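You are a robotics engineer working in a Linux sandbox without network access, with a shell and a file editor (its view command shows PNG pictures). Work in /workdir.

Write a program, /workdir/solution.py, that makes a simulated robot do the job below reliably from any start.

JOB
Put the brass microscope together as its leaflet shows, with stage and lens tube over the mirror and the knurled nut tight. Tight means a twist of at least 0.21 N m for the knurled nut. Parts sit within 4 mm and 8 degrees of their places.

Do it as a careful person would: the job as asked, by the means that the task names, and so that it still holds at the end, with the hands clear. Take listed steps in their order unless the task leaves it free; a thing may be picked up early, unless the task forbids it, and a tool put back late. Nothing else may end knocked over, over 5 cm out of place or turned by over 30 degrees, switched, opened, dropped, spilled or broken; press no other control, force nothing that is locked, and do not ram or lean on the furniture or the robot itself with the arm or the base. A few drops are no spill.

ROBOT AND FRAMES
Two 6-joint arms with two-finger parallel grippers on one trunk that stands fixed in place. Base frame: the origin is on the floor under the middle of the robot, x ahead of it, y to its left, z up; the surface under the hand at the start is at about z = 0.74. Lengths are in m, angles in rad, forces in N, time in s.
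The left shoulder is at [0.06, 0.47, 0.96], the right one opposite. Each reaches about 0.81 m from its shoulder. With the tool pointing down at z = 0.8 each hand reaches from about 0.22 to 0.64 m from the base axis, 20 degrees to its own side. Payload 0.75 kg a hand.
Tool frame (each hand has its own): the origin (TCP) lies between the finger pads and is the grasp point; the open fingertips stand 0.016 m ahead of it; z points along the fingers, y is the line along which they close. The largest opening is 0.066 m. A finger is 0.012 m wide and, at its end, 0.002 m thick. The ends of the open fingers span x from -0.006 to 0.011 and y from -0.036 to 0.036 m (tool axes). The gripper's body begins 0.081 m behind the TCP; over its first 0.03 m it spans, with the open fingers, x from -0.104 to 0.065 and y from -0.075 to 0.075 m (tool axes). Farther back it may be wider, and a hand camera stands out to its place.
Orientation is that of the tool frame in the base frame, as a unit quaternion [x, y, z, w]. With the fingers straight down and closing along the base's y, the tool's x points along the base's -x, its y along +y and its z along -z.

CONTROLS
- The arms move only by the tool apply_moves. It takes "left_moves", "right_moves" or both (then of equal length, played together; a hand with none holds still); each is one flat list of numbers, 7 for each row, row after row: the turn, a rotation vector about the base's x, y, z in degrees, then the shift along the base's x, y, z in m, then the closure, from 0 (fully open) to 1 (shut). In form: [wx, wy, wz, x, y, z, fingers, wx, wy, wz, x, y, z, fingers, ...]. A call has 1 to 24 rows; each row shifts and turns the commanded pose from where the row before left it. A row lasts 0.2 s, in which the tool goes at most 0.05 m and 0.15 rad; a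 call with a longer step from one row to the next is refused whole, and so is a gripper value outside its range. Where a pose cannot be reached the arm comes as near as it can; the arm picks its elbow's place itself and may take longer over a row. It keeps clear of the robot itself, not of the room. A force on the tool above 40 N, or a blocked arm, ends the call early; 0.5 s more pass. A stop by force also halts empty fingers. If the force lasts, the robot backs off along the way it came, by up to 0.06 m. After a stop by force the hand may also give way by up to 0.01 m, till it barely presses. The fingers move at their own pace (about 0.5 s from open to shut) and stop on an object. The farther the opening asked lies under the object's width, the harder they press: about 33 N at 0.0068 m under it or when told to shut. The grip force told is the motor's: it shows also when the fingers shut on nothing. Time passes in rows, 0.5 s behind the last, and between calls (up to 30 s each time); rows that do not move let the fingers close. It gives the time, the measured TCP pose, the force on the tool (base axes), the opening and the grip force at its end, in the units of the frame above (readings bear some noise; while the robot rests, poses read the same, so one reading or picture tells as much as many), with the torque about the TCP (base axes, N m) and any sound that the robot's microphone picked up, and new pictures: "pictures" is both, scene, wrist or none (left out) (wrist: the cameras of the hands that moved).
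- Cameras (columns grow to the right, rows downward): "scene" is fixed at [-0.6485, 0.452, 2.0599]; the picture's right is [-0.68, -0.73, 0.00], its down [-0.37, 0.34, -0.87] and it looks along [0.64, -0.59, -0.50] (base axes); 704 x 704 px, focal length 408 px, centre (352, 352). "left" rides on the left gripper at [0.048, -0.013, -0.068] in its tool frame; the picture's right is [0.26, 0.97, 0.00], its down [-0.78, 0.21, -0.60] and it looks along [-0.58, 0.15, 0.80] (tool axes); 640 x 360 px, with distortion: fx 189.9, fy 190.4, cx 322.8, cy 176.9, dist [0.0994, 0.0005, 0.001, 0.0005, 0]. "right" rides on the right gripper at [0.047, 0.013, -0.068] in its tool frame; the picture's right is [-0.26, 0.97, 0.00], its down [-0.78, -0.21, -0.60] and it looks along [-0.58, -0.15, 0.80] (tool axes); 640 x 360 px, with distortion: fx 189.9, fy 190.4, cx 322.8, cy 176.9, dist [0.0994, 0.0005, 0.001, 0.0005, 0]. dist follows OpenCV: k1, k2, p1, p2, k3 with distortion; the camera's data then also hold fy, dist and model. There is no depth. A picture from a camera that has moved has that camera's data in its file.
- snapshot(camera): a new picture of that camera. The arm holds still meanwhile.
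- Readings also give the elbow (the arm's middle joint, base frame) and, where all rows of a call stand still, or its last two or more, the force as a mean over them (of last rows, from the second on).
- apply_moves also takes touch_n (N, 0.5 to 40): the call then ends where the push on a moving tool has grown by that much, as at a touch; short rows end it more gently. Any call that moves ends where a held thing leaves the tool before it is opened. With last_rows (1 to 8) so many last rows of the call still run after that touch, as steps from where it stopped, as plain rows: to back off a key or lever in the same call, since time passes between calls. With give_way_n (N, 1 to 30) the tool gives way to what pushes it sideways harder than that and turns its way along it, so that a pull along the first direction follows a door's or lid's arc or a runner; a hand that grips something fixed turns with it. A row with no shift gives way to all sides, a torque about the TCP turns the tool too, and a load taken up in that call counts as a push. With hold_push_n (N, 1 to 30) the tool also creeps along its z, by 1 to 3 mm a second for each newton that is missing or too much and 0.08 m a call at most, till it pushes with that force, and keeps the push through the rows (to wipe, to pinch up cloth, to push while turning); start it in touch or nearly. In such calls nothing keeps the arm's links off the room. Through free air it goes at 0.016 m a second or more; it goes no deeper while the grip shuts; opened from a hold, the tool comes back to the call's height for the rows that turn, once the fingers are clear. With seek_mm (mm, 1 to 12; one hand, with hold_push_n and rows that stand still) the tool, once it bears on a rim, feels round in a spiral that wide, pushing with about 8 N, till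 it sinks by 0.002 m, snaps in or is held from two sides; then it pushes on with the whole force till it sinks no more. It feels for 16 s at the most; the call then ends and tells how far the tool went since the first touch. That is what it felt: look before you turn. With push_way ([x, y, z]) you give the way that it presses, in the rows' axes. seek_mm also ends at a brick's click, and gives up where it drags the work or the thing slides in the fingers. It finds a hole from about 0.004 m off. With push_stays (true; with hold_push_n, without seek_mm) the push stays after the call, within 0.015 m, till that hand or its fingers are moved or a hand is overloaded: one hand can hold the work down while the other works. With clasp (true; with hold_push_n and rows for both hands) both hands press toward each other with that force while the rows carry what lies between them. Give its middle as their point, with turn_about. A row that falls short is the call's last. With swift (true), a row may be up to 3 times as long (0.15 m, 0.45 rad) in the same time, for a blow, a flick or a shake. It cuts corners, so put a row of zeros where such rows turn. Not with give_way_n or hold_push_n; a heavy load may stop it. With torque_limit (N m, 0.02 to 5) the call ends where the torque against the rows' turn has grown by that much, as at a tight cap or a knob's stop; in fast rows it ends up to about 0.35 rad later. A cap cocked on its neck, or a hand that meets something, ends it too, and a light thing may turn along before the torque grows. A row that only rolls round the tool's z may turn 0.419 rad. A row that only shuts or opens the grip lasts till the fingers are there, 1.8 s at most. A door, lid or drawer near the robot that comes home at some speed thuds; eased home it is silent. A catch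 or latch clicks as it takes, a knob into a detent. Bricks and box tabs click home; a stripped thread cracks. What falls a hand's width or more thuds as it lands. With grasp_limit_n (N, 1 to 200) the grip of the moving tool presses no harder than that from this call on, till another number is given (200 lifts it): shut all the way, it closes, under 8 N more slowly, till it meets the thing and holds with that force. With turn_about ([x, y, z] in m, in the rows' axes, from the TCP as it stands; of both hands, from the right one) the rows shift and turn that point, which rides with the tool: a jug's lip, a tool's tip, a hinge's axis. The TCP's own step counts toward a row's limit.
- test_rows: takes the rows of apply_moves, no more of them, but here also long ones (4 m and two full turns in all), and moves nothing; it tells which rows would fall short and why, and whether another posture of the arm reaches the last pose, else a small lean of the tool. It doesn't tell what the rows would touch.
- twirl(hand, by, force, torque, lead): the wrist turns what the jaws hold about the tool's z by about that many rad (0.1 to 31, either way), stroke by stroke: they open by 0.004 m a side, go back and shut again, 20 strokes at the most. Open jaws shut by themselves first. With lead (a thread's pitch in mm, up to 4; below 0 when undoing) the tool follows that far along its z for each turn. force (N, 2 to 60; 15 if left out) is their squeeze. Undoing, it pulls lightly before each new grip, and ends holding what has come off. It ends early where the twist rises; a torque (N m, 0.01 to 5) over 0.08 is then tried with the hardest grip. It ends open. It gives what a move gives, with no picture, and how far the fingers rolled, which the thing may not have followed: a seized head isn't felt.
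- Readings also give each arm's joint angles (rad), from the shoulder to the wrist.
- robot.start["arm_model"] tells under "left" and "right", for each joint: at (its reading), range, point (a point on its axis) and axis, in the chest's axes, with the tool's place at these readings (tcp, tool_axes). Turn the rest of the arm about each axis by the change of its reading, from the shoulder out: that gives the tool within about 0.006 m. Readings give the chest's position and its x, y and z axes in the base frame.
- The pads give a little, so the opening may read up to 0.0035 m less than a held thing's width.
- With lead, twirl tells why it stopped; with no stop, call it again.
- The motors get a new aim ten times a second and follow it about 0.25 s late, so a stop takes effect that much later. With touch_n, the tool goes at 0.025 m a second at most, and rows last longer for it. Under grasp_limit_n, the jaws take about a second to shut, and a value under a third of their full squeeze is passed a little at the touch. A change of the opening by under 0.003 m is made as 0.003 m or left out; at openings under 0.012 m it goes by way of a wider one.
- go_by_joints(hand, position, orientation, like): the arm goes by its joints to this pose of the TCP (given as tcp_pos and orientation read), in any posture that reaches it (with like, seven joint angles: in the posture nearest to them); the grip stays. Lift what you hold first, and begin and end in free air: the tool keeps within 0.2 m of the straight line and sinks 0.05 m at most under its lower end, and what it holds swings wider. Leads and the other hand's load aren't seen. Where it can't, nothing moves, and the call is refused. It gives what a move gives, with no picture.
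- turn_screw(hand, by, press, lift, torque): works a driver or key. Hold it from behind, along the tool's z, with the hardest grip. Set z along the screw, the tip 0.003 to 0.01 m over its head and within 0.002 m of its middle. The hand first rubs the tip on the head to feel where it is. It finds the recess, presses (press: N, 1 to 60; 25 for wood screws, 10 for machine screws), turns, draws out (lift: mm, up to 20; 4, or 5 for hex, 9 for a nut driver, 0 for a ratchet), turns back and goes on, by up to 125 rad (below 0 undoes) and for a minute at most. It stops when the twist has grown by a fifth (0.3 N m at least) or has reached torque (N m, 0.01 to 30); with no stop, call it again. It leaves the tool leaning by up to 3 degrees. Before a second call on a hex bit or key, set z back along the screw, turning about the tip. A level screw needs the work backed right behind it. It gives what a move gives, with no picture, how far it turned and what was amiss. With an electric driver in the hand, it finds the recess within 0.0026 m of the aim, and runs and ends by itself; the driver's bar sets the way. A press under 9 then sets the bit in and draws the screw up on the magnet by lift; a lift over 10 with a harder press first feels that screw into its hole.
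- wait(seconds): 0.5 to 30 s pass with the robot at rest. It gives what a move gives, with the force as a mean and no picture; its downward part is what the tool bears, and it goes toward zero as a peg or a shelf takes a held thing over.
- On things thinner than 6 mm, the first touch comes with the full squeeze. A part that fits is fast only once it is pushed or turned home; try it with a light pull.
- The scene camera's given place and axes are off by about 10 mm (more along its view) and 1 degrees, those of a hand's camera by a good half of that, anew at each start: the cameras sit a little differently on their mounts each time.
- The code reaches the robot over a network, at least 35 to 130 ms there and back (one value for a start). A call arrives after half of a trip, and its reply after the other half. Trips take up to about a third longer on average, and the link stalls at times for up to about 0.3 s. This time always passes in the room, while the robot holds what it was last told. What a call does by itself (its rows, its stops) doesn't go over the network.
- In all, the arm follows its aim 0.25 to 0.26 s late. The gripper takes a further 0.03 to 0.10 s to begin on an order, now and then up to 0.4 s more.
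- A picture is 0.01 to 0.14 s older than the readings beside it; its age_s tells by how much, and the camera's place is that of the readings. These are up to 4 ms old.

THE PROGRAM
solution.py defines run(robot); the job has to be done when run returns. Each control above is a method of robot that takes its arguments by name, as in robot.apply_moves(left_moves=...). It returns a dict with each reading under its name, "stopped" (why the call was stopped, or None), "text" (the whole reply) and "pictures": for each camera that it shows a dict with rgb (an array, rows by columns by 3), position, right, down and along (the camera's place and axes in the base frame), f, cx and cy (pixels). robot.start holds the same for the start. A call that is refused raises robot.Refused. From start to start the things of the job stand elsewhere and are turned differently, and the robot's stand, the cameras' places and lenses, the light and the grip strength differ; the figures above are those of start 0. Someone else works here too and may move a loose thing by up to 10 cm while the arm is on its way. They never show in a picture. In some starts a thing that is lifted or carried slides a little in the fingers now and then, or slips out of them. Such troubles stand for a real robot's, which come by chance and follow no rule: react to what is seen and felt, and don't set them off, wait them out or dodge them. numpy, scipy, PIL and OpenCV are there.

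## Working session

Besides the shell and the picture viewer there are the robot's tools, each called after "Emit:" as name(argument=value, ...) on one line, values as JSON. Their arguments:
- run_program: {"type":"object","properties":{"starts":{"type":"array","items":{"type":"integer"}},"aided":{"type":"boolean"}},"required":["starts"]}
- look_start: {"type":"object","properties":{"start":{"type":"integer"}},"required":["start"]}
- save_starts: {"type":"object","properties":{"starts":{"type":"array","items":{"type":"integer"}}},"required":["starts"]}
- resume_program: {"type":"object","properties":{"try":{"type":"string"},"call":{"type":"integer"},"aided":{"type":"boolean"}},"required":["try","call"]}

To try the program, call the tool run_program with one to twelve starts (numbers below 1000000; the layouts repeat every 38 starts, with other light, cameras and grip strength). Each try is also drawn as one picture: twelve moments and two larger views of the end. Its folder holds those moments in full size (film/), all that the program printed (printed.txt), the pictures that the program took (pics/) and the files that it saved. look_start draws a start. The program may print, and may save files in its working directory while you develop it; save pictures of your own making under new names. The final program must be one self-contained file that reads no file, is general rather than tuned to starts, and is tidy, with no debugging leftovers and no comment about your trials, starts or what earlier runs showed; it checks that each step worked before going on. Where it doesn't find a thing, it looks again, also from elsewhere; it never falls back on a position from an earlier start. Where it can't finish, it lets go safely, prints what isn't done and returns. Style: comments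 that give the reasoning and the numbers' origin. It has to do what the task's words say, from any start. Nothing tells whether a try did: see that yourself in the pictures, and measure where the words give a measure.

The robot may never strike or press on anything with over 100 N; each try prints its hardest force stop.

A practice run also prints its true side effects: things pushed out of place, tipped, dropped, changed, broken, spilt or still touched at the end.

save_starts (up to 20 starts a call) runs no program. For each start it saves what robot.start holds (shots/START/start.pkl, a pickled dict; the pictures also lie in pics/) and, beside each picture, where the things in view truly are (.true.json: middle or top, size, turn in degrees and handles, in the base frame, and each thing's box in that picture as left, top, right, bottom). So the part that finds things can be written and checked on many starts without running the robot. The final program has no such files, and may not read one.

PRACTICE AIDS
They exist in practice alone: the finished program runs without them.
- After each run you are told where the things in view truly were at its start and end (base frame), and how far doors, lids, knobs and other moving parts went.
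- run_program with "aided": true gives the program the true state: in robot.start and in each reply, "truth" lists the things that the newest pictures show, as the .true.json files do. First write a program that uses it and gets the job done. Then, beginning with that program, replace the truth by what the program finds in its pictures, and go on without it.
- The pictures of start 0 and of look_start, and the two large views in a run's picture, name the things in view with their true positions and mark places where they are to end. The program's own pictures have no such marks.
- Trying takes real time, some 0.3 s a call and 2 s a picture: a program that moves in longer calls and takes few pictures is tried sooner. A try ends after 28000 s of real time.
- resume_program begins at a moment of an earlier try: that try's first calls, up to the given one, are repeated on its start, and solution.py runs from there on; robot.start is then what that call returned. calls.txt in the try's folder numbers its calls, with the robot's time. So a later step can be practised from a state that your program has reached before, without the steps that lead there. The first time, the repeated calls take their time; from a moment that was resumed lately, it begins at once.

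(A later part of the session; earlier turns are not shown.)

```bash
cd /workdir; cat src/d_parts.py src/e_arm.py src/f_belief.py
```

```text
# ------------------------------------------------------------------ the kit
# All sizes are in mm and were measured in pictures of the parts. A part's frame
# is the one it has in the microscope: z up, x from the post towards the mirror,
# the origin at its lowest level.
TABLE = 0.74
OPTICAL_AXIS = 60.0  # from the post


class Hold:
    """A way to pinch a part: the point between the pads, `depth` behind the fingertips, and the part's width there.

    sides: the headings that the tool's x may have in the part's frame; with none, the pads take
    its two ends. spare: how much wider the fingers open. A hold with some risk will do for moving
    the part about, but not for fitting it."""

    def __init__(self, pinch, depth, width, sides=(0,), risk=0.0, spare=16):
        self.pinch, self.depth, self.sides, self.risk = np.multiply(pinch, MM), depth * MM, np.multiply(sides, DEG), risk
        self.width, self.opening = width * MM, (width + spare) * MM


class Part:
    """A thing's shape, the ways to hold it and its place in the microscope.

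    seat: where its origin ends in the foot's frame. base: the part that takes it.
    travel: how far it goes down to the seat from where it may first touch, and
    from where it fits snugly."""

    def __init__(self, solids, holds=(), seat=(0, 0, 0), base="foot", travel=(0, 0), round=False):
        self.solids, self.body, self.holds, self.round = solids, Body(solids), holds, round
        self.seat, self.base = pose(at=np.multiply(seat, MM)), base
        self.travel, self.snug = np.multiply(travel, MM)
        points = np.vstack([solid.skin(4 * MM) for solid in solids])
        self.points = points[np.unique(np.rint(points / (5 * MM)), axis=0, return_index=True)[1]]
        self.height = points[:, 2].max()
        # For finding it in pictures: points inside, with their materials, and points close round it.
        points = np.random.default_rng(0).uniform(points.min(0) - 9 * MM, points.max(0) + 9 * MM, (20000, 3))
        stuff = self.stuff_at(points)
        solid = np.isin(stuff, (BRASS, BLACK, STEEL, RED))
        self.inside, self.stuff = points[solid][:120], stuff[solid][:120]
        self.around = points[np.abs(self.body.distance(points) - 7 * MM) < 2 * MM][:200]
        self.outward = self.around - self.points[norm(self.around[:, None] - self.points).argmin(1)]
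        self.colour = max((BRASS, BLACK, RED), key=list(self.stuff).count)
        self.rests = self.ways_to_rest(points[solid].mean(0))

    def stuff_at(self, points):
        return np.max([np.where(solid.contains(points), solid.stuff, -1) for solid in self.solids], 0)

    def ways_to_rest(self, centre):
        """Its poses on the table: upright first, then on every other side that has the centre of mass over it."""
        hull, rests = Hull(self.body.corners), [shift(z=TABLE)]
        ends_alike = (self.stuff_at(self.inside * (1, -1, -1) + (0, 0, self.height)) == self.stuff).all()
        for plane in hull.planes[np.argsort(-hull.planes @ np.r_[centre, 1])]:
            up = -plane[:3]
            alike = [abs(rest[2, 2] - up[2]) < 0.2 if self.round else rest[2, :3] @ up > 0.9 for rest in rests]
            if hull.contains(centre + up * (plane @ np.r_[centre, 1])) and not any(alike) and not (ends_alike and up[2] < -0.5):
                turn = rot(y=-np.arccos(np.clip(up[2], -1, 1))) @ rot(z=0 if self.round else -np.arctan2(up[1], up[0]))
                rests.append(pose(turn, (0, 0, TABLE - plane[3])))
        return rests


def on_swivel(points):
    """The mirror's disc leans by 40 degrees about an axis 32.6 mm above the peg's end."""
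    return points @ rot(y=40 * DEG).T + (0, 0, 32.6)


PARTS = {
    "foot": Part([
        Solid(BLACK, slab((-24.1, 22.7), (-49.7, 49.7), 16.9, 4.2, 8, 5.3)),
        *[Solid(BLACK, slab((12.7, 110.3), y, 18.9, 8, 8.8, 5.9)) for y in ((27.2, 50), (-50, -27.2))],
        Solid(BLACK, box((51.2, 68.8), (-30, 30), (0, 4.8))),
        Solid(BRASS, drum(17.8, 4.8, 19.5, OPTICAL_AXIS), drum(6.8, 5.8, 19.5, OPTICAL_AXIS)),
        Solid(BRASS, drum(35.8, 18.9, 20.8)),
        Solid(BRASS, drum(23, 20.8, 60.1)),
        Solid(BRASS, drum(33.5, 60.1, 63.4)),
        Solid(STEEL, np.vstack([square(11.9, 63.4, 130.7), square(7.5, 131.2, 132.6)])),
        Solid(STEEL, lathe((7.5, 132.6), (7.5, 147.7), (5.9, 148.5))),
    ], [Hold((0, 0, 78), 10, 11.9, (0, 90, 180, 270))]),
    "block": Part([
        Solid(RED, box((-85, 85), (-30, 30), (0, 33.5))),
        *[Solid(SHADE, drum(d, 32.5, 33.6, x)) for d, x in ((10, 56), (19.8, 0), (24.9, -55))],
    ]),
    "mirror": Part([
        Solid(BRASS, drum(6.5, 0, 14)),
        Solid(BRASS, box((-5.7, 5.7), (-19.3, 19.3), (14, 15.6))),
        *[Solid(BRASS, box((-5.7, 5.7), (side * 17.3, side * 19.3), (15.6, 38.4))) for side in (1, -1)],
        Solid(BRASS, on_swivel(drum(33, -2, 2))),
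        Solid(ANY, on_swivel(drum(30, 0, 2.2))),
    ], [Hold((0, 0, 30), 11, 38.5, (0, 180)), *[Hold((0, y, 21), 5, 11.4, (90, 270), risk=2) for y in (18.3, -18.3)]],
        seat=(OPTICAL_AXIS, 0, 6), travel=(13.5, 13.5)),
    "stage": Part([
        Solid(BLACK, square(25.5, 0, 17.9), square(12.3, 0, 17.9)),
        Solid(BLACK, box((12.75, 24.1), (-13, 13), (0, 4.4))),
        Solid(BLACK, box((24.1, 92), (-35, 35), (0, 4.5)), drum(15.3, 0, 4.5, OPTICAL_AXIS)),
        *[Solid(STEEL, box((35.4, 74.1), (side * 21.6, side * 26.5), (4.5, 5.6))) for side in (1, -1)],
    ], [Hold((0, 0, 14), 7.5, 25.5, (90, 270)), Hold((1, 0, 11), 9, 25.5, (0, 180), risk=0.5),
        Hold((0, 0, 15), 6.5, 36, (45, 135, 225, 315), risk=0.5),
        # By the plate, with one finger in its hole.
        *[Hold((OPTICAL_AXIS, y, 4), 6, 29.3, (0, 180), risk=3, spare=10) for y in (20.3, -20.3)],
        Hold((78.8, 0, 4), 6, 26.3, (90, 270), risk=3, spare=10)], seat=(0, 0, 63.7), travel=(84.8, 67.5)),
    "column": Part([
        Solid(BRASS, drum(24.8, 0, 34.3), drum(17.2, 0, 34.3)),
    ], [Hold((0, 0, 20), 11, 24.8), Hold((0, 0, 17), 3, 34.3, (), risk=2, spare=12)], seat=(0, 0, 81.7), travel=(66.8, 49.5), round=True),
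    "arm": Part([
        Solid(BRASS, square(25.5, 0, 17.7), square(12.3, 0, 17.7)),
        Solid(BRASS, box((12.75, 44.5), (-6.6, 6.6), (2.6, 14.9))),
        Solid(BRASS, drum(33.8, 0, 24, OPTICAL_AXIS), drum(23.9, 0, 24, OPTICAL_AXIS)),
    ], [Hold((1, 0, 11), 9, 25.5, (0, 180)),
        Hold((OPTICAL_AXIS, 0, 18), 7, 33.8, (0, 25, 50, 130, 155, 180, 205, 230, 310, 335), risk=0.5)],
        seat=(0, 0, 115.8), travel=(32.7, 15.4)),
    # The nut's seat is where it meets the thread.
    "nut": Part([
        Solid(BRASS, drum(29.6, 4.3, 15), drum(7.9, 4.3, 15)),
        Solid(BRASS, drum(16, 0, 4.3), drum(7.9, 0, 4.3)),
    ], [Hold((0, 0, 11), 6.5, 29.6)], seat=(0, 0, 141), travel=(7.5, 7.5), round=True),
    "tube": Part([
        Solid(STEEL, drum(12.2, 0, 16.1)),
        Solid(BRASS, lathe((16.7, 16.1), (23.4, 19.9), (23.4, 56.4))),
        Solid(BLACK, drum(33, 56.4, 60.8)),
        Solid(BRASS, drum(23.4, 60.8, 111), drum(18.8, 81, 111)),
    ], [Hold((0, 0, 90), 12, 23.4), Hold((0, 0, 36), 8, 23.4, risk=2)],
        seat=(OPTICAL_AXIS, 0, 83.4), base="arm", travel=(56.4, 36.5), round=True),
    "eyepiece": Part([
        Solid(STEEL, drum(17.6, 0, 20.6)),
        Solid(BLACK, drum(26.3, 20.6, 32.3)),
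        Solid(STEEL, drum(9.9, 31.3, 32.4)),
    ], [Hold((0, 0, 27), 8, 26.3), Hold((0, 0, 16), 4, 32.4, (), risk=2, spare=12)],
        seat=(OPTICAL_AXIS, 0, 173.8), base="tube", travel=(20.6, 20.6), round=True),
}
PEG_HOLE = shift(56 * MM, 0, 20 * MM)  # where the mirror stands in the block
THREAD = 7.5 * MM  # how far the nut is screwed down
ORDER = ("mirror", "stage", "column", "arm", "nut", "tube", "eyepiece")  # the leaflet's


# ------------------------------------------------------------------ the robot
SIDES = ("left", "right")
FULL_GAP = 66 * MM
FINGERTIP = np.array([2.0, 0, 15.5]) * MM  # the middle between the fingers' ends, in the tool frame
PAD_MIDDLE = 2.5 * MM  # along the tool's x
FIELD = np.array([1.35, 0.85])  # half of a hand camera's picture, per unit of depth


def mount(side):
    """The hand camera in the tool frame, as it is meant to sit."""
    s = 1 if side == "left" else -1
    axes = [[0.2564 * s, -0.7757, -0.5766], [0.9666, 0.206 * s, 0.1527 * s], [0, -0.5965, 0.8026]]
    return pose(Rotation.from_matrix(axes).as_matrix(), (0.0475, -0.0127 * s, -0.068))


@functools.lru_cache
def fingers(gap_mm):
    """Both fingers' blades, then their roots, in the tool frame; measured in the hand's pictures."""
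    blade = np.vstack([box((-1.9, 8.2), (0, 1.8), [15.2]), box((-16.9, 17.5), (3, 17), [-28])])
    root = np.vstack([box((-17.4, 18), (2.5, 18), [-26]), box([40], (4, 26), [-50]), box((-24, 40), (4, 26), [-72])])
    return [Solid(BLACK, (piece + (0, gap_mm / 2, 0)) * (1, side, 1)) for piece in (blade, root) for side in (1, -1)]


@functools.lru_cache
def jaws(gap_mm):
    return Body(fingers(gap_mm))


# The fingers' rail, the camera, the bracket at the back and the wrist in the tool frame, measured in
# the other hand's pictures; then the forearm as seen from the wrist.
PALM = Body([Solid(BLACK, box((-29, 29), (-76, 76), (-114, -78))),
             Solid(BLACK, box((27, 67), (-30, 30), (-102, -66))),
             Solid(BLACK, np.vstack([box((-106, -27), (-38, 38), [-101]), box((-128, -27), (-38, 38), (-160, -130))])),
             Solid(BLACK, box((-45, 45), (-45, 45), (-240, -111)))])
FOREARM = Body([Solid(BLACK, box((-300, 0), (-45, 45), (-45, 45)))])


def about(axis, angle):
    """Turns about x, y or z (0, 1, 2) by each of these angles."""
    i, j = (axis + 1) % 3, (axis + 2) % 3
    out = np.zeros(np.shape(angle) + (4, 4)) + np.eye(4)
    out[..., i, i] = out[..., j, j] = np.cos(angle)
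    out[..., j, i], out[..., i, j] = np.sin(angle), -np.sin(angle)
    return out


class Arm:
    """The six joints that move, with the lengths and ranges of the robot's arm_model."""
    AXES = (2, 1, 1, 0, 1, 0)
    UPPER, FOREARM, HAND = np.array([0.06, 0, 0.3]), 0.3, 0.19975
    LINKS = (np.eye(4), pose(rot(y=-np.pi / 2), UPPER), shift(FOREARM), np.eye(4), np.eye(4),
             pose(rot(y=np.pi / 2), (HAND, 0, 0)))
    STOPS = np.array([[-3.04, -1.8, 0.33, -3.04, -1.8, -3.04], [3.04, 1.21, 3.09, 3.04, 2.19, 3.04]])
    # For planning: clear of the stops, of a stretched elbow and of a straight wrist.
    LOW = np.array([-2.9, -1.7, 0.55, -2.9, 0.3, -2.95])
    HIGH = np.array([2.9, 1.19, 2.9, 2.9, 2.1, 2.95])
    PLATFORM = (0.14, 0.80)  # x and z of its upper front edge, from where test_rows reports the robot's body

    def __init__(self, side):
        s = -1 if side == "left" else 1
        self.signs = np.array([s, 1, 1, s, 1, s])
        self.shoulder = np.array([0.06, -0.47 * s, 0.96])

    def frames(self, joints):
        """Each joint's frame, and last the tool's."""
        frames = [pose(at=self.shoulder)]
        for number, (axis, link) in enumerate(zip(self.AXES, self.LINKS)):
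            frames.append(frames[-1] @ about(axis, self.signs[number] * joints[..., number]) @ link)
        return frames

    def tool(self, joints):
        return self.frames(joints)[-1]

    def slopes(self, joints):
        """The change of the tool's pose for each joint's turn."""
        *frames, tool = self.frames(joints)
        return np.array([carry_change(inv(tool) @ frame)[:, axis] for frame, axis in zip(frames, self.AXES)]).T * self.signs

    def joints(self, tool):
        """The joints for one tool pose or many; a pose out of reach gives a stretched elbow."""
        wrist = tool[..., :3, 3] - self.HAND * tool[..., :3, 2] - self.shoulder
        upper, crank = norm(self.UPPER), np.arctan2(self.UPPER[0], self.UPPER[2])
        bend = np.arccos(np.clip((norm(wrist) ** 2 - upper ** 2 - self.FOREARM ** 2) / (2 * upper * self.FOREARM), -1, 1))
        swing = np.arctan2(wrist[..., 1], wrist[..., 0])
        lift = (np.arctan2(norm(wrist[..., :2]), wrist[..., 2]) - crank
                - np.arctan2(self.FOREARM * np.sin(bend), upper + self.FOREARM * np.cos(bend)))
        rest = about(1, np.pi / 2 - lift - bend - crank) @ about(2, -swing) @ tool @ about(1, -np.pi / 2)
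        return self.signs * np.stack([swing, lift, bend + crank, np.arctan2(rest[..., 1, 0], -rest[..., 2, 0]),
                                      np.arccos(np.clip(rest[..., 0, 0], -1, 1)),
                                      np.arctan2(rest[..., 0, 1], rest[..., 0, 2])], -1)

    def within_reach(self, tools):
        return self.tool(np.clip(self.joints(tools), *self.STOPS))

    def lifted(self, joints, heights):
        """The joints with the tool raised by each height, and drawn in where it would get out of reach."""
        tools = np.array([raised(self.tool(joints), height) for height in heights])
        wrists = tools[:, :3, 3] - self.HAND * tools[:, :3, 2] - self.shoulder
        reach = np.sqrt(max(0.57, norm(wrists[0])) ** 2 - wrists[:, 2:] ** 2)
        tools[:, :2, 3] -= wrists[:, :2] * np.maximum(0, 1 - reach / norm(wrists[:, :2])[:, None])
        return np.clip(self.joints(tools), np.minimum(self.LOW, joints), np.maximum(self.HIGH, joints))

    def room(self, joints):
        """The least angle left to any joint; below zero the pose is out of reach."""
        return np.minimum(joints - self.LOW, self.HIGH - joints).min(-1)

    def off_platform(self, joints):
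        """The robot keeps its hands 4 cm from its own platform; the distance to that, less the command's usual lead."""
        corners = apply(self.tool(joints), np.vstack([PALM.corners, jaws(round(FULL_GAP / MM)).corners]))
        return norm(np.maximum(0, corners[:, ::2] - self.PLATFORM)).min() - 0.05


ARMS = {side: Arm(side) for side in SIDES}


# ------------------------------------------------------------------ belief
# The tool truly lies some degrees and millimetres from where the motors read it.
# Nearly all of that is a fixed offset in each joint and in the camera's mount;
# what is left (the "slack") changes as the posture does.
JOINT_DOUBT = np.array([1.1, 0.7, 0.8, 2.5, 1.8, 2.2]) * DEG
MOUNT_DOUBT = spread(0.5 * DEG, np.array([3.5, 3.5, 8]) * MM)
SLACK = spread(0.22 * DEG, 1.0 * MM)
SLACK_MEMORY = 2.0  # rad of joint travel


class Belief:
    """Where everything is, as one extended Kalman filter.

    Each frame hangs on a parent: the room (None), an arm, a tool or the foot. So
    a picture of any known thing also corrects the arm that took it."""

    def __init__(self):
        self.parent, self.local, self.slot = {}, {}, {}
        self.covariance = np.zeros((0, 0))
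        self.read, self.offset = {}, {}
        for side in SIDES:
            self.offset[side] = np.zeros(6)
            self.reserve(side + " arm", np.diag(JOINT_DOUBT ** 2))
            self.add(side, side + " arm", np.eye(4), SLACK)
            self.add(side + " camera", side, mount(side), MOUNT_DOUBT)

    def reserve(self, name, covariance):
        if name not in self.slot:
            self.slot[name] = slice(len(self.covariance), len(self.covariance) + 6)
            self.covariance = np.pad(self.covariance, (0, 6))
        slot = self.slot[name]
        self.covariance[slot] = self.covariance[:, slot] = 0
        self.covariance[slot, slot] = covariance

    def add(self, name, parent, local, covariance):
        self.parent[name], self.local[name] = parent, local
        self.reserve(name, covariance)

    def forget(self, name):
        self.parent.pop(name, None)

    def things(self):
        return [name for name in PARTS if name in self.parent]

    def loosen(self, name, covariance):
        # How a round part is turned about its axis neither shows nor matters.
        counts = [1, 1, not (name in PARTS and PARTS[name].round), 1, 1, 1]
        self.covariance[self.slot[name], self.slot[name]] += covariance * np.outer(counts, counts)

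    def set_joints(self, side, joints):
        kept = np.exp(-norm(joints - self.read.get(side, joints)) / SLACK_MEMORY)
        self.read[side] = joints
        self.local[side] = changed(np.eye(4), kept * change_from(np.eye(4), self.local[side]))
        self.covariance[self.slot[side]] *= kept
        self.covariance[:, self.slot[side]] *= kept
        self.loosen(side, (1 - kept ** 2) * SLACK)

    def locate(self, name):
        """A frame's pose in the room, and how it changes with the filter's state."""
        slope = np.zeros((6, len(self.covariance)))
        if name is None:
            return np.eye(4), slope
        if name not in self.parent:
            side = name.split()[0]
            joints = self.read[side] + self.offset[side]
            slope[:, self.slot[name]] = ARMS[side].slopes(joints)
            return ARMS[side].tool(joints), slope
        place, slope = self.locate(self.parent[name])
        slope = carry_change(inv(self.local[name])) @ slope
        slope[:, self.slot[name]] += np.eye(6)
        return place @ self.local[name], slope

    def place(self, name):
        if name is None:
            return np.eye(4)
        if name not in self.parent:
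            side = name.split()[0]
            return ARMS[side].tool(self.read[side] + self.offset[side])
        return self.place(self.parent[name]) @ self.local[name]

    def between(self, frame, name):
        """The pose of `name` in `frame`, and how it changes with the state."""
        (a, a_slope), (b, b_slope) = self.locate(frame), self.locate(name)
        return inv(a) @ b, b_slope - carry_change(inv(b) @ a) @ a_slope

    def doubt(self, frame, name):
        slope = self.between(frame, name)[1]
        return slope @ self.covariance @ slope.T

    def hang(self, name, parent):
        """From now on the thing moves with this parent."""
        self.local[name], slope = self.between(parent, name)
        self.parent[name] = parent
        change = np.eye(len(self.covariance))
        change[self.slot[name]] = slope
        self.covariance = change @ self.covariance @ change.T

    def measure(self, frame, name, information, pull, noise=np.zeros((6, 6))):
        """Take in a measurement of `name` in `frame`; pull is the information times its difference from the belief."""
        slope = self.between(frame, name)[1]
        across = self.covariance @ slope.T
        gain = across @ np.linalg.inv(np.eye(6) + information @ (slope @ across + noise))
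        self.covariance -= gain @ information @ across.T
        self.covariance = (self.covariance + self.covariance.T) / 2
        step = gain @ pull
        for side in SIDES:
            self.offset[side] = self.offset[side] + step[self.slot[side + " arm"]]
        for each in self.parent:
            self.local[each] = changed(self.local[each], step[self.slot[each]])

    def know(self, frame, name, local, turn, move):
        """Take in that `name` has this pose in `frame`, to within these deviations; what is unknown is infinite."""
        information = np.diag(1 / np.diag(spread(turn, move)))
        self.measure(frame, name, information, information @ change_from(self.between(frame, name)[0], local))
```

```bash
cd /workdir; cat src/g_hand.py src/i_find.py
```

```text
# ------------------------------------------------------------------ moving
class Trouble(Exception):
    """A step didn't work out; `names` are the things whose places are now in doubt."""

    def __init__(self, what, *names):
        super().__init__(what)
        self.names = names


class Hopeless(Exception):
    """Trying again won't help."""


class Hand:
    """Moves one arm to true poses.

    The joints are soft (about 0.3 N for each millimetre at the tool) and have
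    friction, so the command has to lead the tool. Quick moves leave an error of
    several millimetres. Near things the hand goes in short steps, each of which
    takes out most of the last one's error; that holds it to about a millimetre."""
    GAIN = 0.7
    MOST_LEAD = np.array([4 * DEG] * 3 + [12 * MM, 12 * MM, 18 * MM])  # some 5 N on anything in the way
    STIFFNESS = np.array([75, 170, 150, 65, 100, 25])  # N m per rad, from the forces read at a known lead
    HOIST = 1.5 * DEG  # the shoulder's friction: it needs this much more lead to rise than to sink

    def __init__(self, rig, side):
        self.rig, self.belief, self.side, self.arm = rig, rig.belief, side, ARMS[side]
        self.command = None
        self.astray = False  # a row fell short, so the robot's commanded pose is only roughly known
        self.rising = False
        self.low = False  # the fingers, or what they hold, may be next to something
        self.lag = 0.0  # how far the tool trails its command when it sinks freely
        self.closure = 0.0
        self.holds = self.hold = None  # the part between the fingers, and how it was taken
        self.tried = []  # the parts and grips with which a move went wrong

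    def read(self, reply):
        # The TCP's position is told more finely than the joints are.
        self.reading = self.arm.tool(np.delete(reply[self.side + "_joint angles"], 2))
        self.reading[:3, 3] = reply[self.side + "_tcp_pos"]
        self.joints = self.arm.joints(self.reading)
        self.gap = reply[self.side + "_finger_gap"]
        self.twist = self.reading[:3, 2] @ reply[self.side + "_ft_torque"]
        self.belief.set_joints(self.side, self.joints)
        self.halted = bool(reply.get("stopped"))
        if self.command is None or self.halted:
            self.command, self.rising, self.astray = self.reading, False, False
        elif any(key.startswith(self.side) and "reach" in key for key in reply):
            self.astray = True

    @property
    def place(self):
        return self.belief.place(self.side)

    @property
    def lead(self):
        return difference(self.reading, self.command)

    @property
    def slipped(self):
        return self.holds and self.gap < min(hold.width for hold in PARTS[self.holds].holds) - 5 * MM

    @property
    def command_joints(self):
        return self.arm.joints(self.command)

    def joints_for(self, tool):
        """What the motors read when the tool truly has this pose."""
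        return self.arm.joints(tool @ inv(self.belief.local[self.side])) - self.belief.offset[self.side]

    def roll_angle(self, joints):
        """The last joint's angle, clockwise as seen from the wrist."""
        return self.arm.signs[5] * joints[5]

    def hoisted(self, joints, part):
        return self.arm.tool(joints - np.multiply.outer(part, [0, self.HOIST, 0, 0, 0, 0]))

    def play(self, commands, rest=0, picture=False, **options):
        """Send commanded poses as rows, then `rest` rows that stand still."""
        commands, astray = [*commands, *[commands[-1] if len(commands) else self.command] * rest], self.astray
        for first in range(0, len(commands), 24):
            tools = np.array([self.command, *self.arm.within_reach(np.array(commands[first:first + 24]))])
            rows = difference(tools[:-1], tools[1:]) / np.repeat([DEG, 1], 3)
            rows = np.c_[rows, np.full(len(rows), self.closure)]
            self.command = tools[-1]
            shows = "wrist" if picture and first + 24 >= len(commands) else "none"
            reply = self.rig.call("apply_moves", **{self.side + "_moves": rows.ravel().tolist()}, pictures=shows, **options)
            if reply["stopped"] or self.astray:
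                break
        if self.slipped:
            raise Trouble(f"the {self.holds} slipped out of the fingers", self.holds)
        if reply["stopped"] and "torque_limit" not in options:
            raise Trouble(f"the {self.side} hand was stopped: {reply['stopped']}")
        if self.astray and not astray:
            raise Trouble(f"the {self.side} arm didn't reach a pose on its way")
        return reply

    def regain(self):
        """Give the robot a commanded pose that is known again; only for free air."""
        tool, self.astray = self.reading, False
        # If that is refused, steering has to make up for the difference.
        with contextlib.suppress(Trouble):
            self.rig.call("go_by_joints", hand=self.side, position=tool[:3, 3].tolist(),
                          orientation=Rotation.from_matrix(tool[:3, :3]).as_quat().tolist(),
                          like=np.insert(self.joints, 2, 0).tolist())
            self.command, self.rising = self.reading if self.halted else tool, False

    def follow(self, way, pace=0.035):
        """Go quickly through these closely spaced joint positions, `pace` metres a row."""
        if self.astray:
            self.regain()
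        steps = difference(self.arm.tool(way[:-1]), self.arm.tool(way[1:]))
        # A row may turn by 0.15 rad; the move starts and ends gently.
        rows = np.r_[0, np.cumsum(np.maximum(norm(steps[:, 3:]) / pace, norm(steps[:, :3]) / 0.115))]
        speed = np.r_[0.25, 0.6, np.ones(int(rows[-1])), 0.6, 0.25]
        marks = np.r_[0, np.cumsum(speed)] / speed.sum() * rows[-1]
        aims = np.array([np.interp(marks, rows, angles) for angles in way.T]).T
        # The present lead fades on the way, and the shoulder gets its own wherever it has to rise.
        lead = difference(self.arm.tool(aims[0]), self.command)
        commands, hoist = [], 0.0
        for number, (before, aim) in enumerate(zip(aims, aims[1:]), 1):
            hoist = np.clip(hoist + np.clip((before[1] - aim[1]) / DEG, -0.34, 0.34), 0, 1)
            commands.append(moved(self.hoisted(aim, hoist), lead * max(0, 1 - number / 4)))
        self.rising, self.lag = hoist > 0.5, 0.0
        self.play(commands, rest=2)

    def step(self, aim, onward, gain=GAIN, most_lead=MOST_LEAD, push=None):
        """Move the command on from one true pose to the next, and towards `aim` by a part of the error there.

        With `push`, the height isn't steered: the command lies that much lower than free sinking needs."""
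        aim, onward = self.joints_for(np.array([aim, onward]))
        before, self.low = self.reading, True
        lead = difference(self.hoisted(aim, self.rising), self.command) + gain * difference(before, self.arm.tool(aim))
        goal = self.arm.tool(onward)
        climb = (goal - before)[2, 3]
        self.rising = push is None and climb > (-1.5 * MM if self.rising else 4 * MM)
        lead = np.clip(lead, -most_lead, most_lead)
        if push is not None:
            lead[5] = -climb - self.lag - push
        self.play(straight(self.command, moved(self.hoisted(onward, self.rising), lead), 5 * MM, 1.5 * DEG)[1:])
        if push is None and (before - self.reading)[2, 3] > 2.5 * MM:
            self.lag += 0.6 * ((self.reading - self.command)[2, 3] - self.lag)

    def steer(self, goal, tolerance=1.2 * MM, point=(0, 0, 0), stride=10 * MM, tries=8, **options):
        """Straight to a true pose nearby, till `point` of the tool's frame is within `tolerance` sideways."""
        way = straight(self.place, goal, stride, 10 * DEG)
        for aim, onward in zip(way, way[1:]):
            self.step(aim, onward, **options)
        for _ in range(tries):
            off = apply(goal, point) - apply(self.place, point)
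            # Friction in the shoulder makes the height the least exact, and the hardest to win back.
            if max(norm(off[:2]), -off[2] / 1.5, off[2] / 3.5, norm(difference(self.place, goal)[:3]) / 12) < tolerance:
                break
            self.step(goal, goal, **options)
        return apply(self.place, point) - apply(goal, point)

    def sink(self, tool, lowest=np.inf, tries=8):
        """Down along the upright through this true pose till something bears the hand, and at least to this height."""
        for _ in range(tries):
            height = self.place[2, 3]
            self.step(tool, tool, push=8 * MM)
            if height - self.place[2, 3] < 0.8 * MM and height < lowest:
                break
        self.relax()

    def relax(self):
        self.step(self.place, self.place, push=0)

    def rise(self, height):
        """Straight up, slowly at first while the fingers may still be next to something."""
        start = self.place
        marks = [0, *np.arange(5 * MM, min(height, 20 * MM), 7 * MM), *np.arange(30 * MM, height, 20 * MM), height]
        for low, high in zip(marks, marks[1:]):
            self.step(raised(start, low), raised(start, high))
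        for _ in range(4):
            if (self.place - start)[2, 3] > height - 5 * MM:
                break
            self.step(raised(start, height), raised(start, height))
        self.low = False

    def drag(self, goal, force, lead):
        """Pull something heavy up to 30 mm towards a true pose, and go back to the `lead` that puts no load on it.

        Each joint leads by its share of the force."""
        way = straight(self.place, goal, 5 * MM, 1.5 * DEG)[:7]
        pull = force * (goal - self.place)[:3, 3] / norm((goal - self.place)[:3, 3])
        commands = [self.command]
        for tool, joints in zip(way, self.joints_for(way)):
            torques = self.arm.slopes(joints)[3:].T @ tool[:3, :3].T @ pull
            commands += [*straight(commands[-1], moved(self.arm.tool(joints + torques / self.STIFFNESS), lead), 8 * MM)[1:]]
        self.play(commands[1:], rest=1)
        self.play(straight(self.command, moved(self.reading, lead), 10 * MM)[1:])

    def roll(self, angle):
        """Turn quickly about the tool's own axis; such a row may have 0.419 rad."""
        self.play(self.command @ about(2, np.linspace(0, angle, 2 + int(abs(angle) / 0.4))[1:]), rest=1)

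    def wind(self, angle):
        """Turn clockwise about the pads' middle; returns the twist that this took, with the wrist's own friction."""
        turns = about(2, np.linspace(0, angle, 2 + int(angle / 0.14))[1:])
        self.play(self.command @ shift(PAD_MIDDLE) @ turns @ shift(-PAD_MIDDLE), rest=1, torque_limit=0.25)
        return -self.twist

    def set_gap(self, gap, **options):
        self.closure = float(np.clip(1 - gap / FULL_GAP, 0, 1))
        self.play([], rest=2, **options)

    def shut(self, force):
        self.set_gap(0, grasp_limit_n=force)
        self.play([], rest=3)


class Rig:
    """The robot, and what is believed about it and the parts."""

    def __init__(self, robot):
        self.robot = robot
        self.belief = Belief()
        self.hands = {side: Hand(self, side) for side in SIDES}
        for hand in self.hands.values():
            hand.read(robot.start)

    def call(self, name, **arguments):
        try:
            reply = getattr(self.robot, name)(**arguments)
        except self.robot.Refused as refusal:
            raise Trouble(f"a move was refused ({refusal})") from None
        for hand in self.hands.values():
            hand.read(reply)
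        return reply

    def picture(self, hand):
        view = View(hand.play([], rest=1, picture=True)["pictures"][hand.side])
        view.side, view.joints, view.gap = hand.side, hand.joints, round(hand.gap / MM)
        return view


# ------------------------------------------------------------------ several views together
GRID = CORNER + CELL * np.stack(np.indices(CELLS), -1)


def pixels_of(view, points):
    """Where points of the room lie in a view, and whether it shows them."""
    seen = apply(inv(view.camera).astype(np.float32), points.astype(np.float32))
    pixels = view.project(seen)
    return view.spots(pixels), view.free(pixels) & (seen[..., 2] > 20 * MM)


class Colours:
    """For each material and each little cube above the table, the share of the views that show its colour there.

    Inside a thing all views agree on its colour; beside it most see past it."""
    UNSEEN = 0.3

    def __init__(self, views, middle, reach, height):
        self.corner = np.r_[middle[:2] - reach, TABLE - CELL / 2]
        self.shape = np.rint(np.array([2 * reach, 2 * reach, height]) / CELL).astype(int) + 1
        cubes = self.corner + CELL * np.stack(np.indices(self.shape), -1)
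        total, count = np.full((len(LOOKS), *self.shape), self.UNSEEN / 3, np.float32), 1 / 3
        for view in views:
            (rows, columns), shown = pixels_of(view, cubes)
            total += view.likeness[:, rows, columns] * shown / len(LOOKS)
            count = count + shown
        self.share = total / count
        self.share[:, [0, -1]] = self.share[:, :, [0, -1]] = self.share[..., [0, -1]] = self.UNSEEN

    def at(self, stuff, places, points):
        cubes = (points @ places[:, :3, :3].swapaxes(1, 2) + places[:, None, :3, 3] - self.corner) / CELL
        return self.share[(stuff, *np.moveaxis(np.clip(cubes + 0.5, 0, self.shape - 1).astype(int), -1, 0))]

    def suits(self, part, places, step=1):
        if len(places) > 2000:
            return np.concatenate([self.suits(part, half, step) for half in np.array_split(places, 2)])
        wood, own, other = self.at(np.array([WOOD, part.colour, ANY])[:, None, None], places, part.around[::step])
        # The views come from above, so they see past a thing only at its sides.
        beside = 1e-6 + (np.abs(places[:, 2, :3] @ part.outward[::step].T) < 3.5 * MM)
        return self.at(part.stuff[::step], places, part.inside[::step]).mean(1) + 0.6 * np.average(wood - own - other, 1, beside)

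    def on_table(self, part, rest, open_cells):
        """For each heading, the best few places on the open cells for a part that rests this way."""
        own = part.inside[part.stuff == part.colour]
        mark = own[norm(own - own.mean(0)).argmin()]
        level = min(round((apply(rest, mark)[2] - self.corner[2]) / CELL), self.shape[2] - 1)
        spots = self.corner[:2] + CELL * np.argwhere(self.share[part.colour, ..., level] > 0.4)
        spots = spots[open_cells[cells_of(spots)]]
        turns = TURNS[:1] if part.round and abs(rest[2, 2]) > 0.99 else TURNS
        for turn in turns:
            places = np.tile(turn @ rest, (len(spots), 1, 1))
            places[:, :2, 3] += spots - apply(turn @ rest, mark)[:2]
            yield from places[np.argsort(-self.suits(part, places, 5))[:7200 // len(turns)]]

    def likeliest(self, part, places, count):
        """The places that suit the part best and that differ from each other."""
        places = np.array(places).reshape(-1, 4, 4)
        values, chosen = self.suits(part, places), []
        ends = places @ np.array([(0, 0, 0, 1), (0, 0, 0.03, 1), (0 if part.round else 0.03, 0, 0, 1)]).T
        while len(chosen) < count and values.max(initial=0) > 0.1:
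            chosen.append(places[values.argmax()])
            values[np.linalg.norm(ends - ends[values.argmax()], axis=1).max(1) < 13 * MM] = 0
        return chosen


def disc(radius):
    return cv2.getStructuringElement(cv2.MORPH_ELLIPSE, (2 * round(radius / CELL) + 1,) * 2)


def seen_from_above(views, places):
    """For each cell of the table, what most views show there: how like wood it is, how bright and
    how yellow, and the step in colour to its neighbours. Cells that few views show are masked."""
    maps = []
    for view in views:
        view.hidden = view.fingers.copy()
        for name, place in places.items():
            view.hidden |= cv2.dilate(view.cover(PARTS[name].solids, inv(view.camera) @ place), np.ones((7, 7), np.uint8))
        spots, shown = pixels_of(view, np.dstack([GRID, np.full(CELLS, TABLE)]))
        colour = np.log(cv2.GaussianBlur(view.rgb.astype(np.float32), (0, 0), 1)[spots] / view.wood + 0.08)
        colour[~shown] = np.nan
        bright, yellow = colour.mean(-1), colour[..., 0] - colour[..., 2]
        step = norm(np.dstack([*np.gradient(bright), *np.gradient(2 * yellow)]))
        maps.append([np.where(shown, view.likeness[WOOD][spots] / len(LOOKS), np.nan), bright, yellow, step])
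    maps = np.ma.masked_invalid(maps)
    return np.ma.masked_where(maps.count(0) < 3, np.ma.median(maps, 0))


def opened(mask, radius):
    return cv2.morphologyEx(np.uint8(mask), cv2.MORPH_OPEN, disc(radius)) > 0


def hull_of(cells):
    return cv2.fillPoly(np.zeros(CELLS, np.uint8), [cv2.convexHull(np.int32(cells[:, ::-1]))], 1)


def map_table(views, places):
    """The cells that are bare table or lie under a part, and points on everything else that stands there.

    The floor has nearly the table's colour, but the table's edge shows at the same place in every view."""
    wood, bright, yellow, step = seen_from_above(views, places)
    to_parts = distance_map(np.vstack([apply(place, PARTS[name].points) for name, place in places.items()]))
    under = to_parts < 18 * MM  # shadows and reflections lie round each part
    smooth = ndimage.median_filter(step.filled(1), 3) < 2.2 * np.ma.median(step[wood > 0.7])

    def reached(least):
        patches = ndimage.label(opened(under | smooth & (wood.filled(0) > least), 12 * MM))[0]
        return np.isin(patches, patches[under]) & (patches > 0)

    ground = reached(0.2)
    ground |= ndimage.binary_fill_holes(ground) & ((wood.filled(1) > 0.15) | (to_parts < 35 * MM))
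    # Glare can hide a piece of the edge, so pale wood counts only within the outline of what is surely table.
    table = ground & (hull_of(np.argwhere(reached(0.8))) > 0)
    # What isn't wood, and lies within the table's outline or beyond it as seen from the robot, stands on it.
    cells, other = np.argwhere(table & ~under), ~ground & (wood.filled(1) < 0.5)
    taken = cv2.erode(hull_of(np.vstack([cells, cells + (CELLS[0], 0)])), disc(16 * MM)) & other
    taken = opened(taken & (to_parts > 35 * MM) | opened(taken, 16 * MM), 4 * MM)
    paper = opened(other & (bright.filled(-1) > -0.35) & (yellow.filled(0) < -0.15), 8 * MM)
    sheets = ndimage.label(cv2.morphologyEx(np.uint8(paper), cv2.MORPH_CLOSE, disc(32 * MM)) & ~ground)[0]
    paper = np.isin(sheets, sheets[taken]) & (sheets > 0)
    cells = np.argwhere(((taken | paper) & (ndimage.distance_transform_edt(~ground) * CELL < 0.12))[::2, ::2]) * 2
    heights = np.arange(1, 34) * 2 * CELL  # up to the leaflet's top
    columns = np.concatenate(np.broadcast_arrays(*GRID[tuple(cells.T)].T[..., None, None], TABLE + heights[:, None]), -1)
    # A thing reaches up to where views see wood through it. Leaflets lean back, by 15 degrees or more.
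    clear = 0
    for view in views:
        spots, shown = pixels_of(view, columns)
        clear = clear + shown * (ndimage.minimum_filter(view.likeness[WOOD], 5)[spots] > 0.5 * len(LOOKS))
    rows = np.arange(CELLS[0])[:, None]
    behind = (rows - np.maximum.accumulate(rows * ground))[tuple(cells.T)][:, None] * CELL
    filled = np.where(paper[tuple(cells.T)][:, None], heights < behind / np.tan(15 * DEG), np.cumsum(clear >= 2, 1) < 2)
    return table, columns[filled]
```

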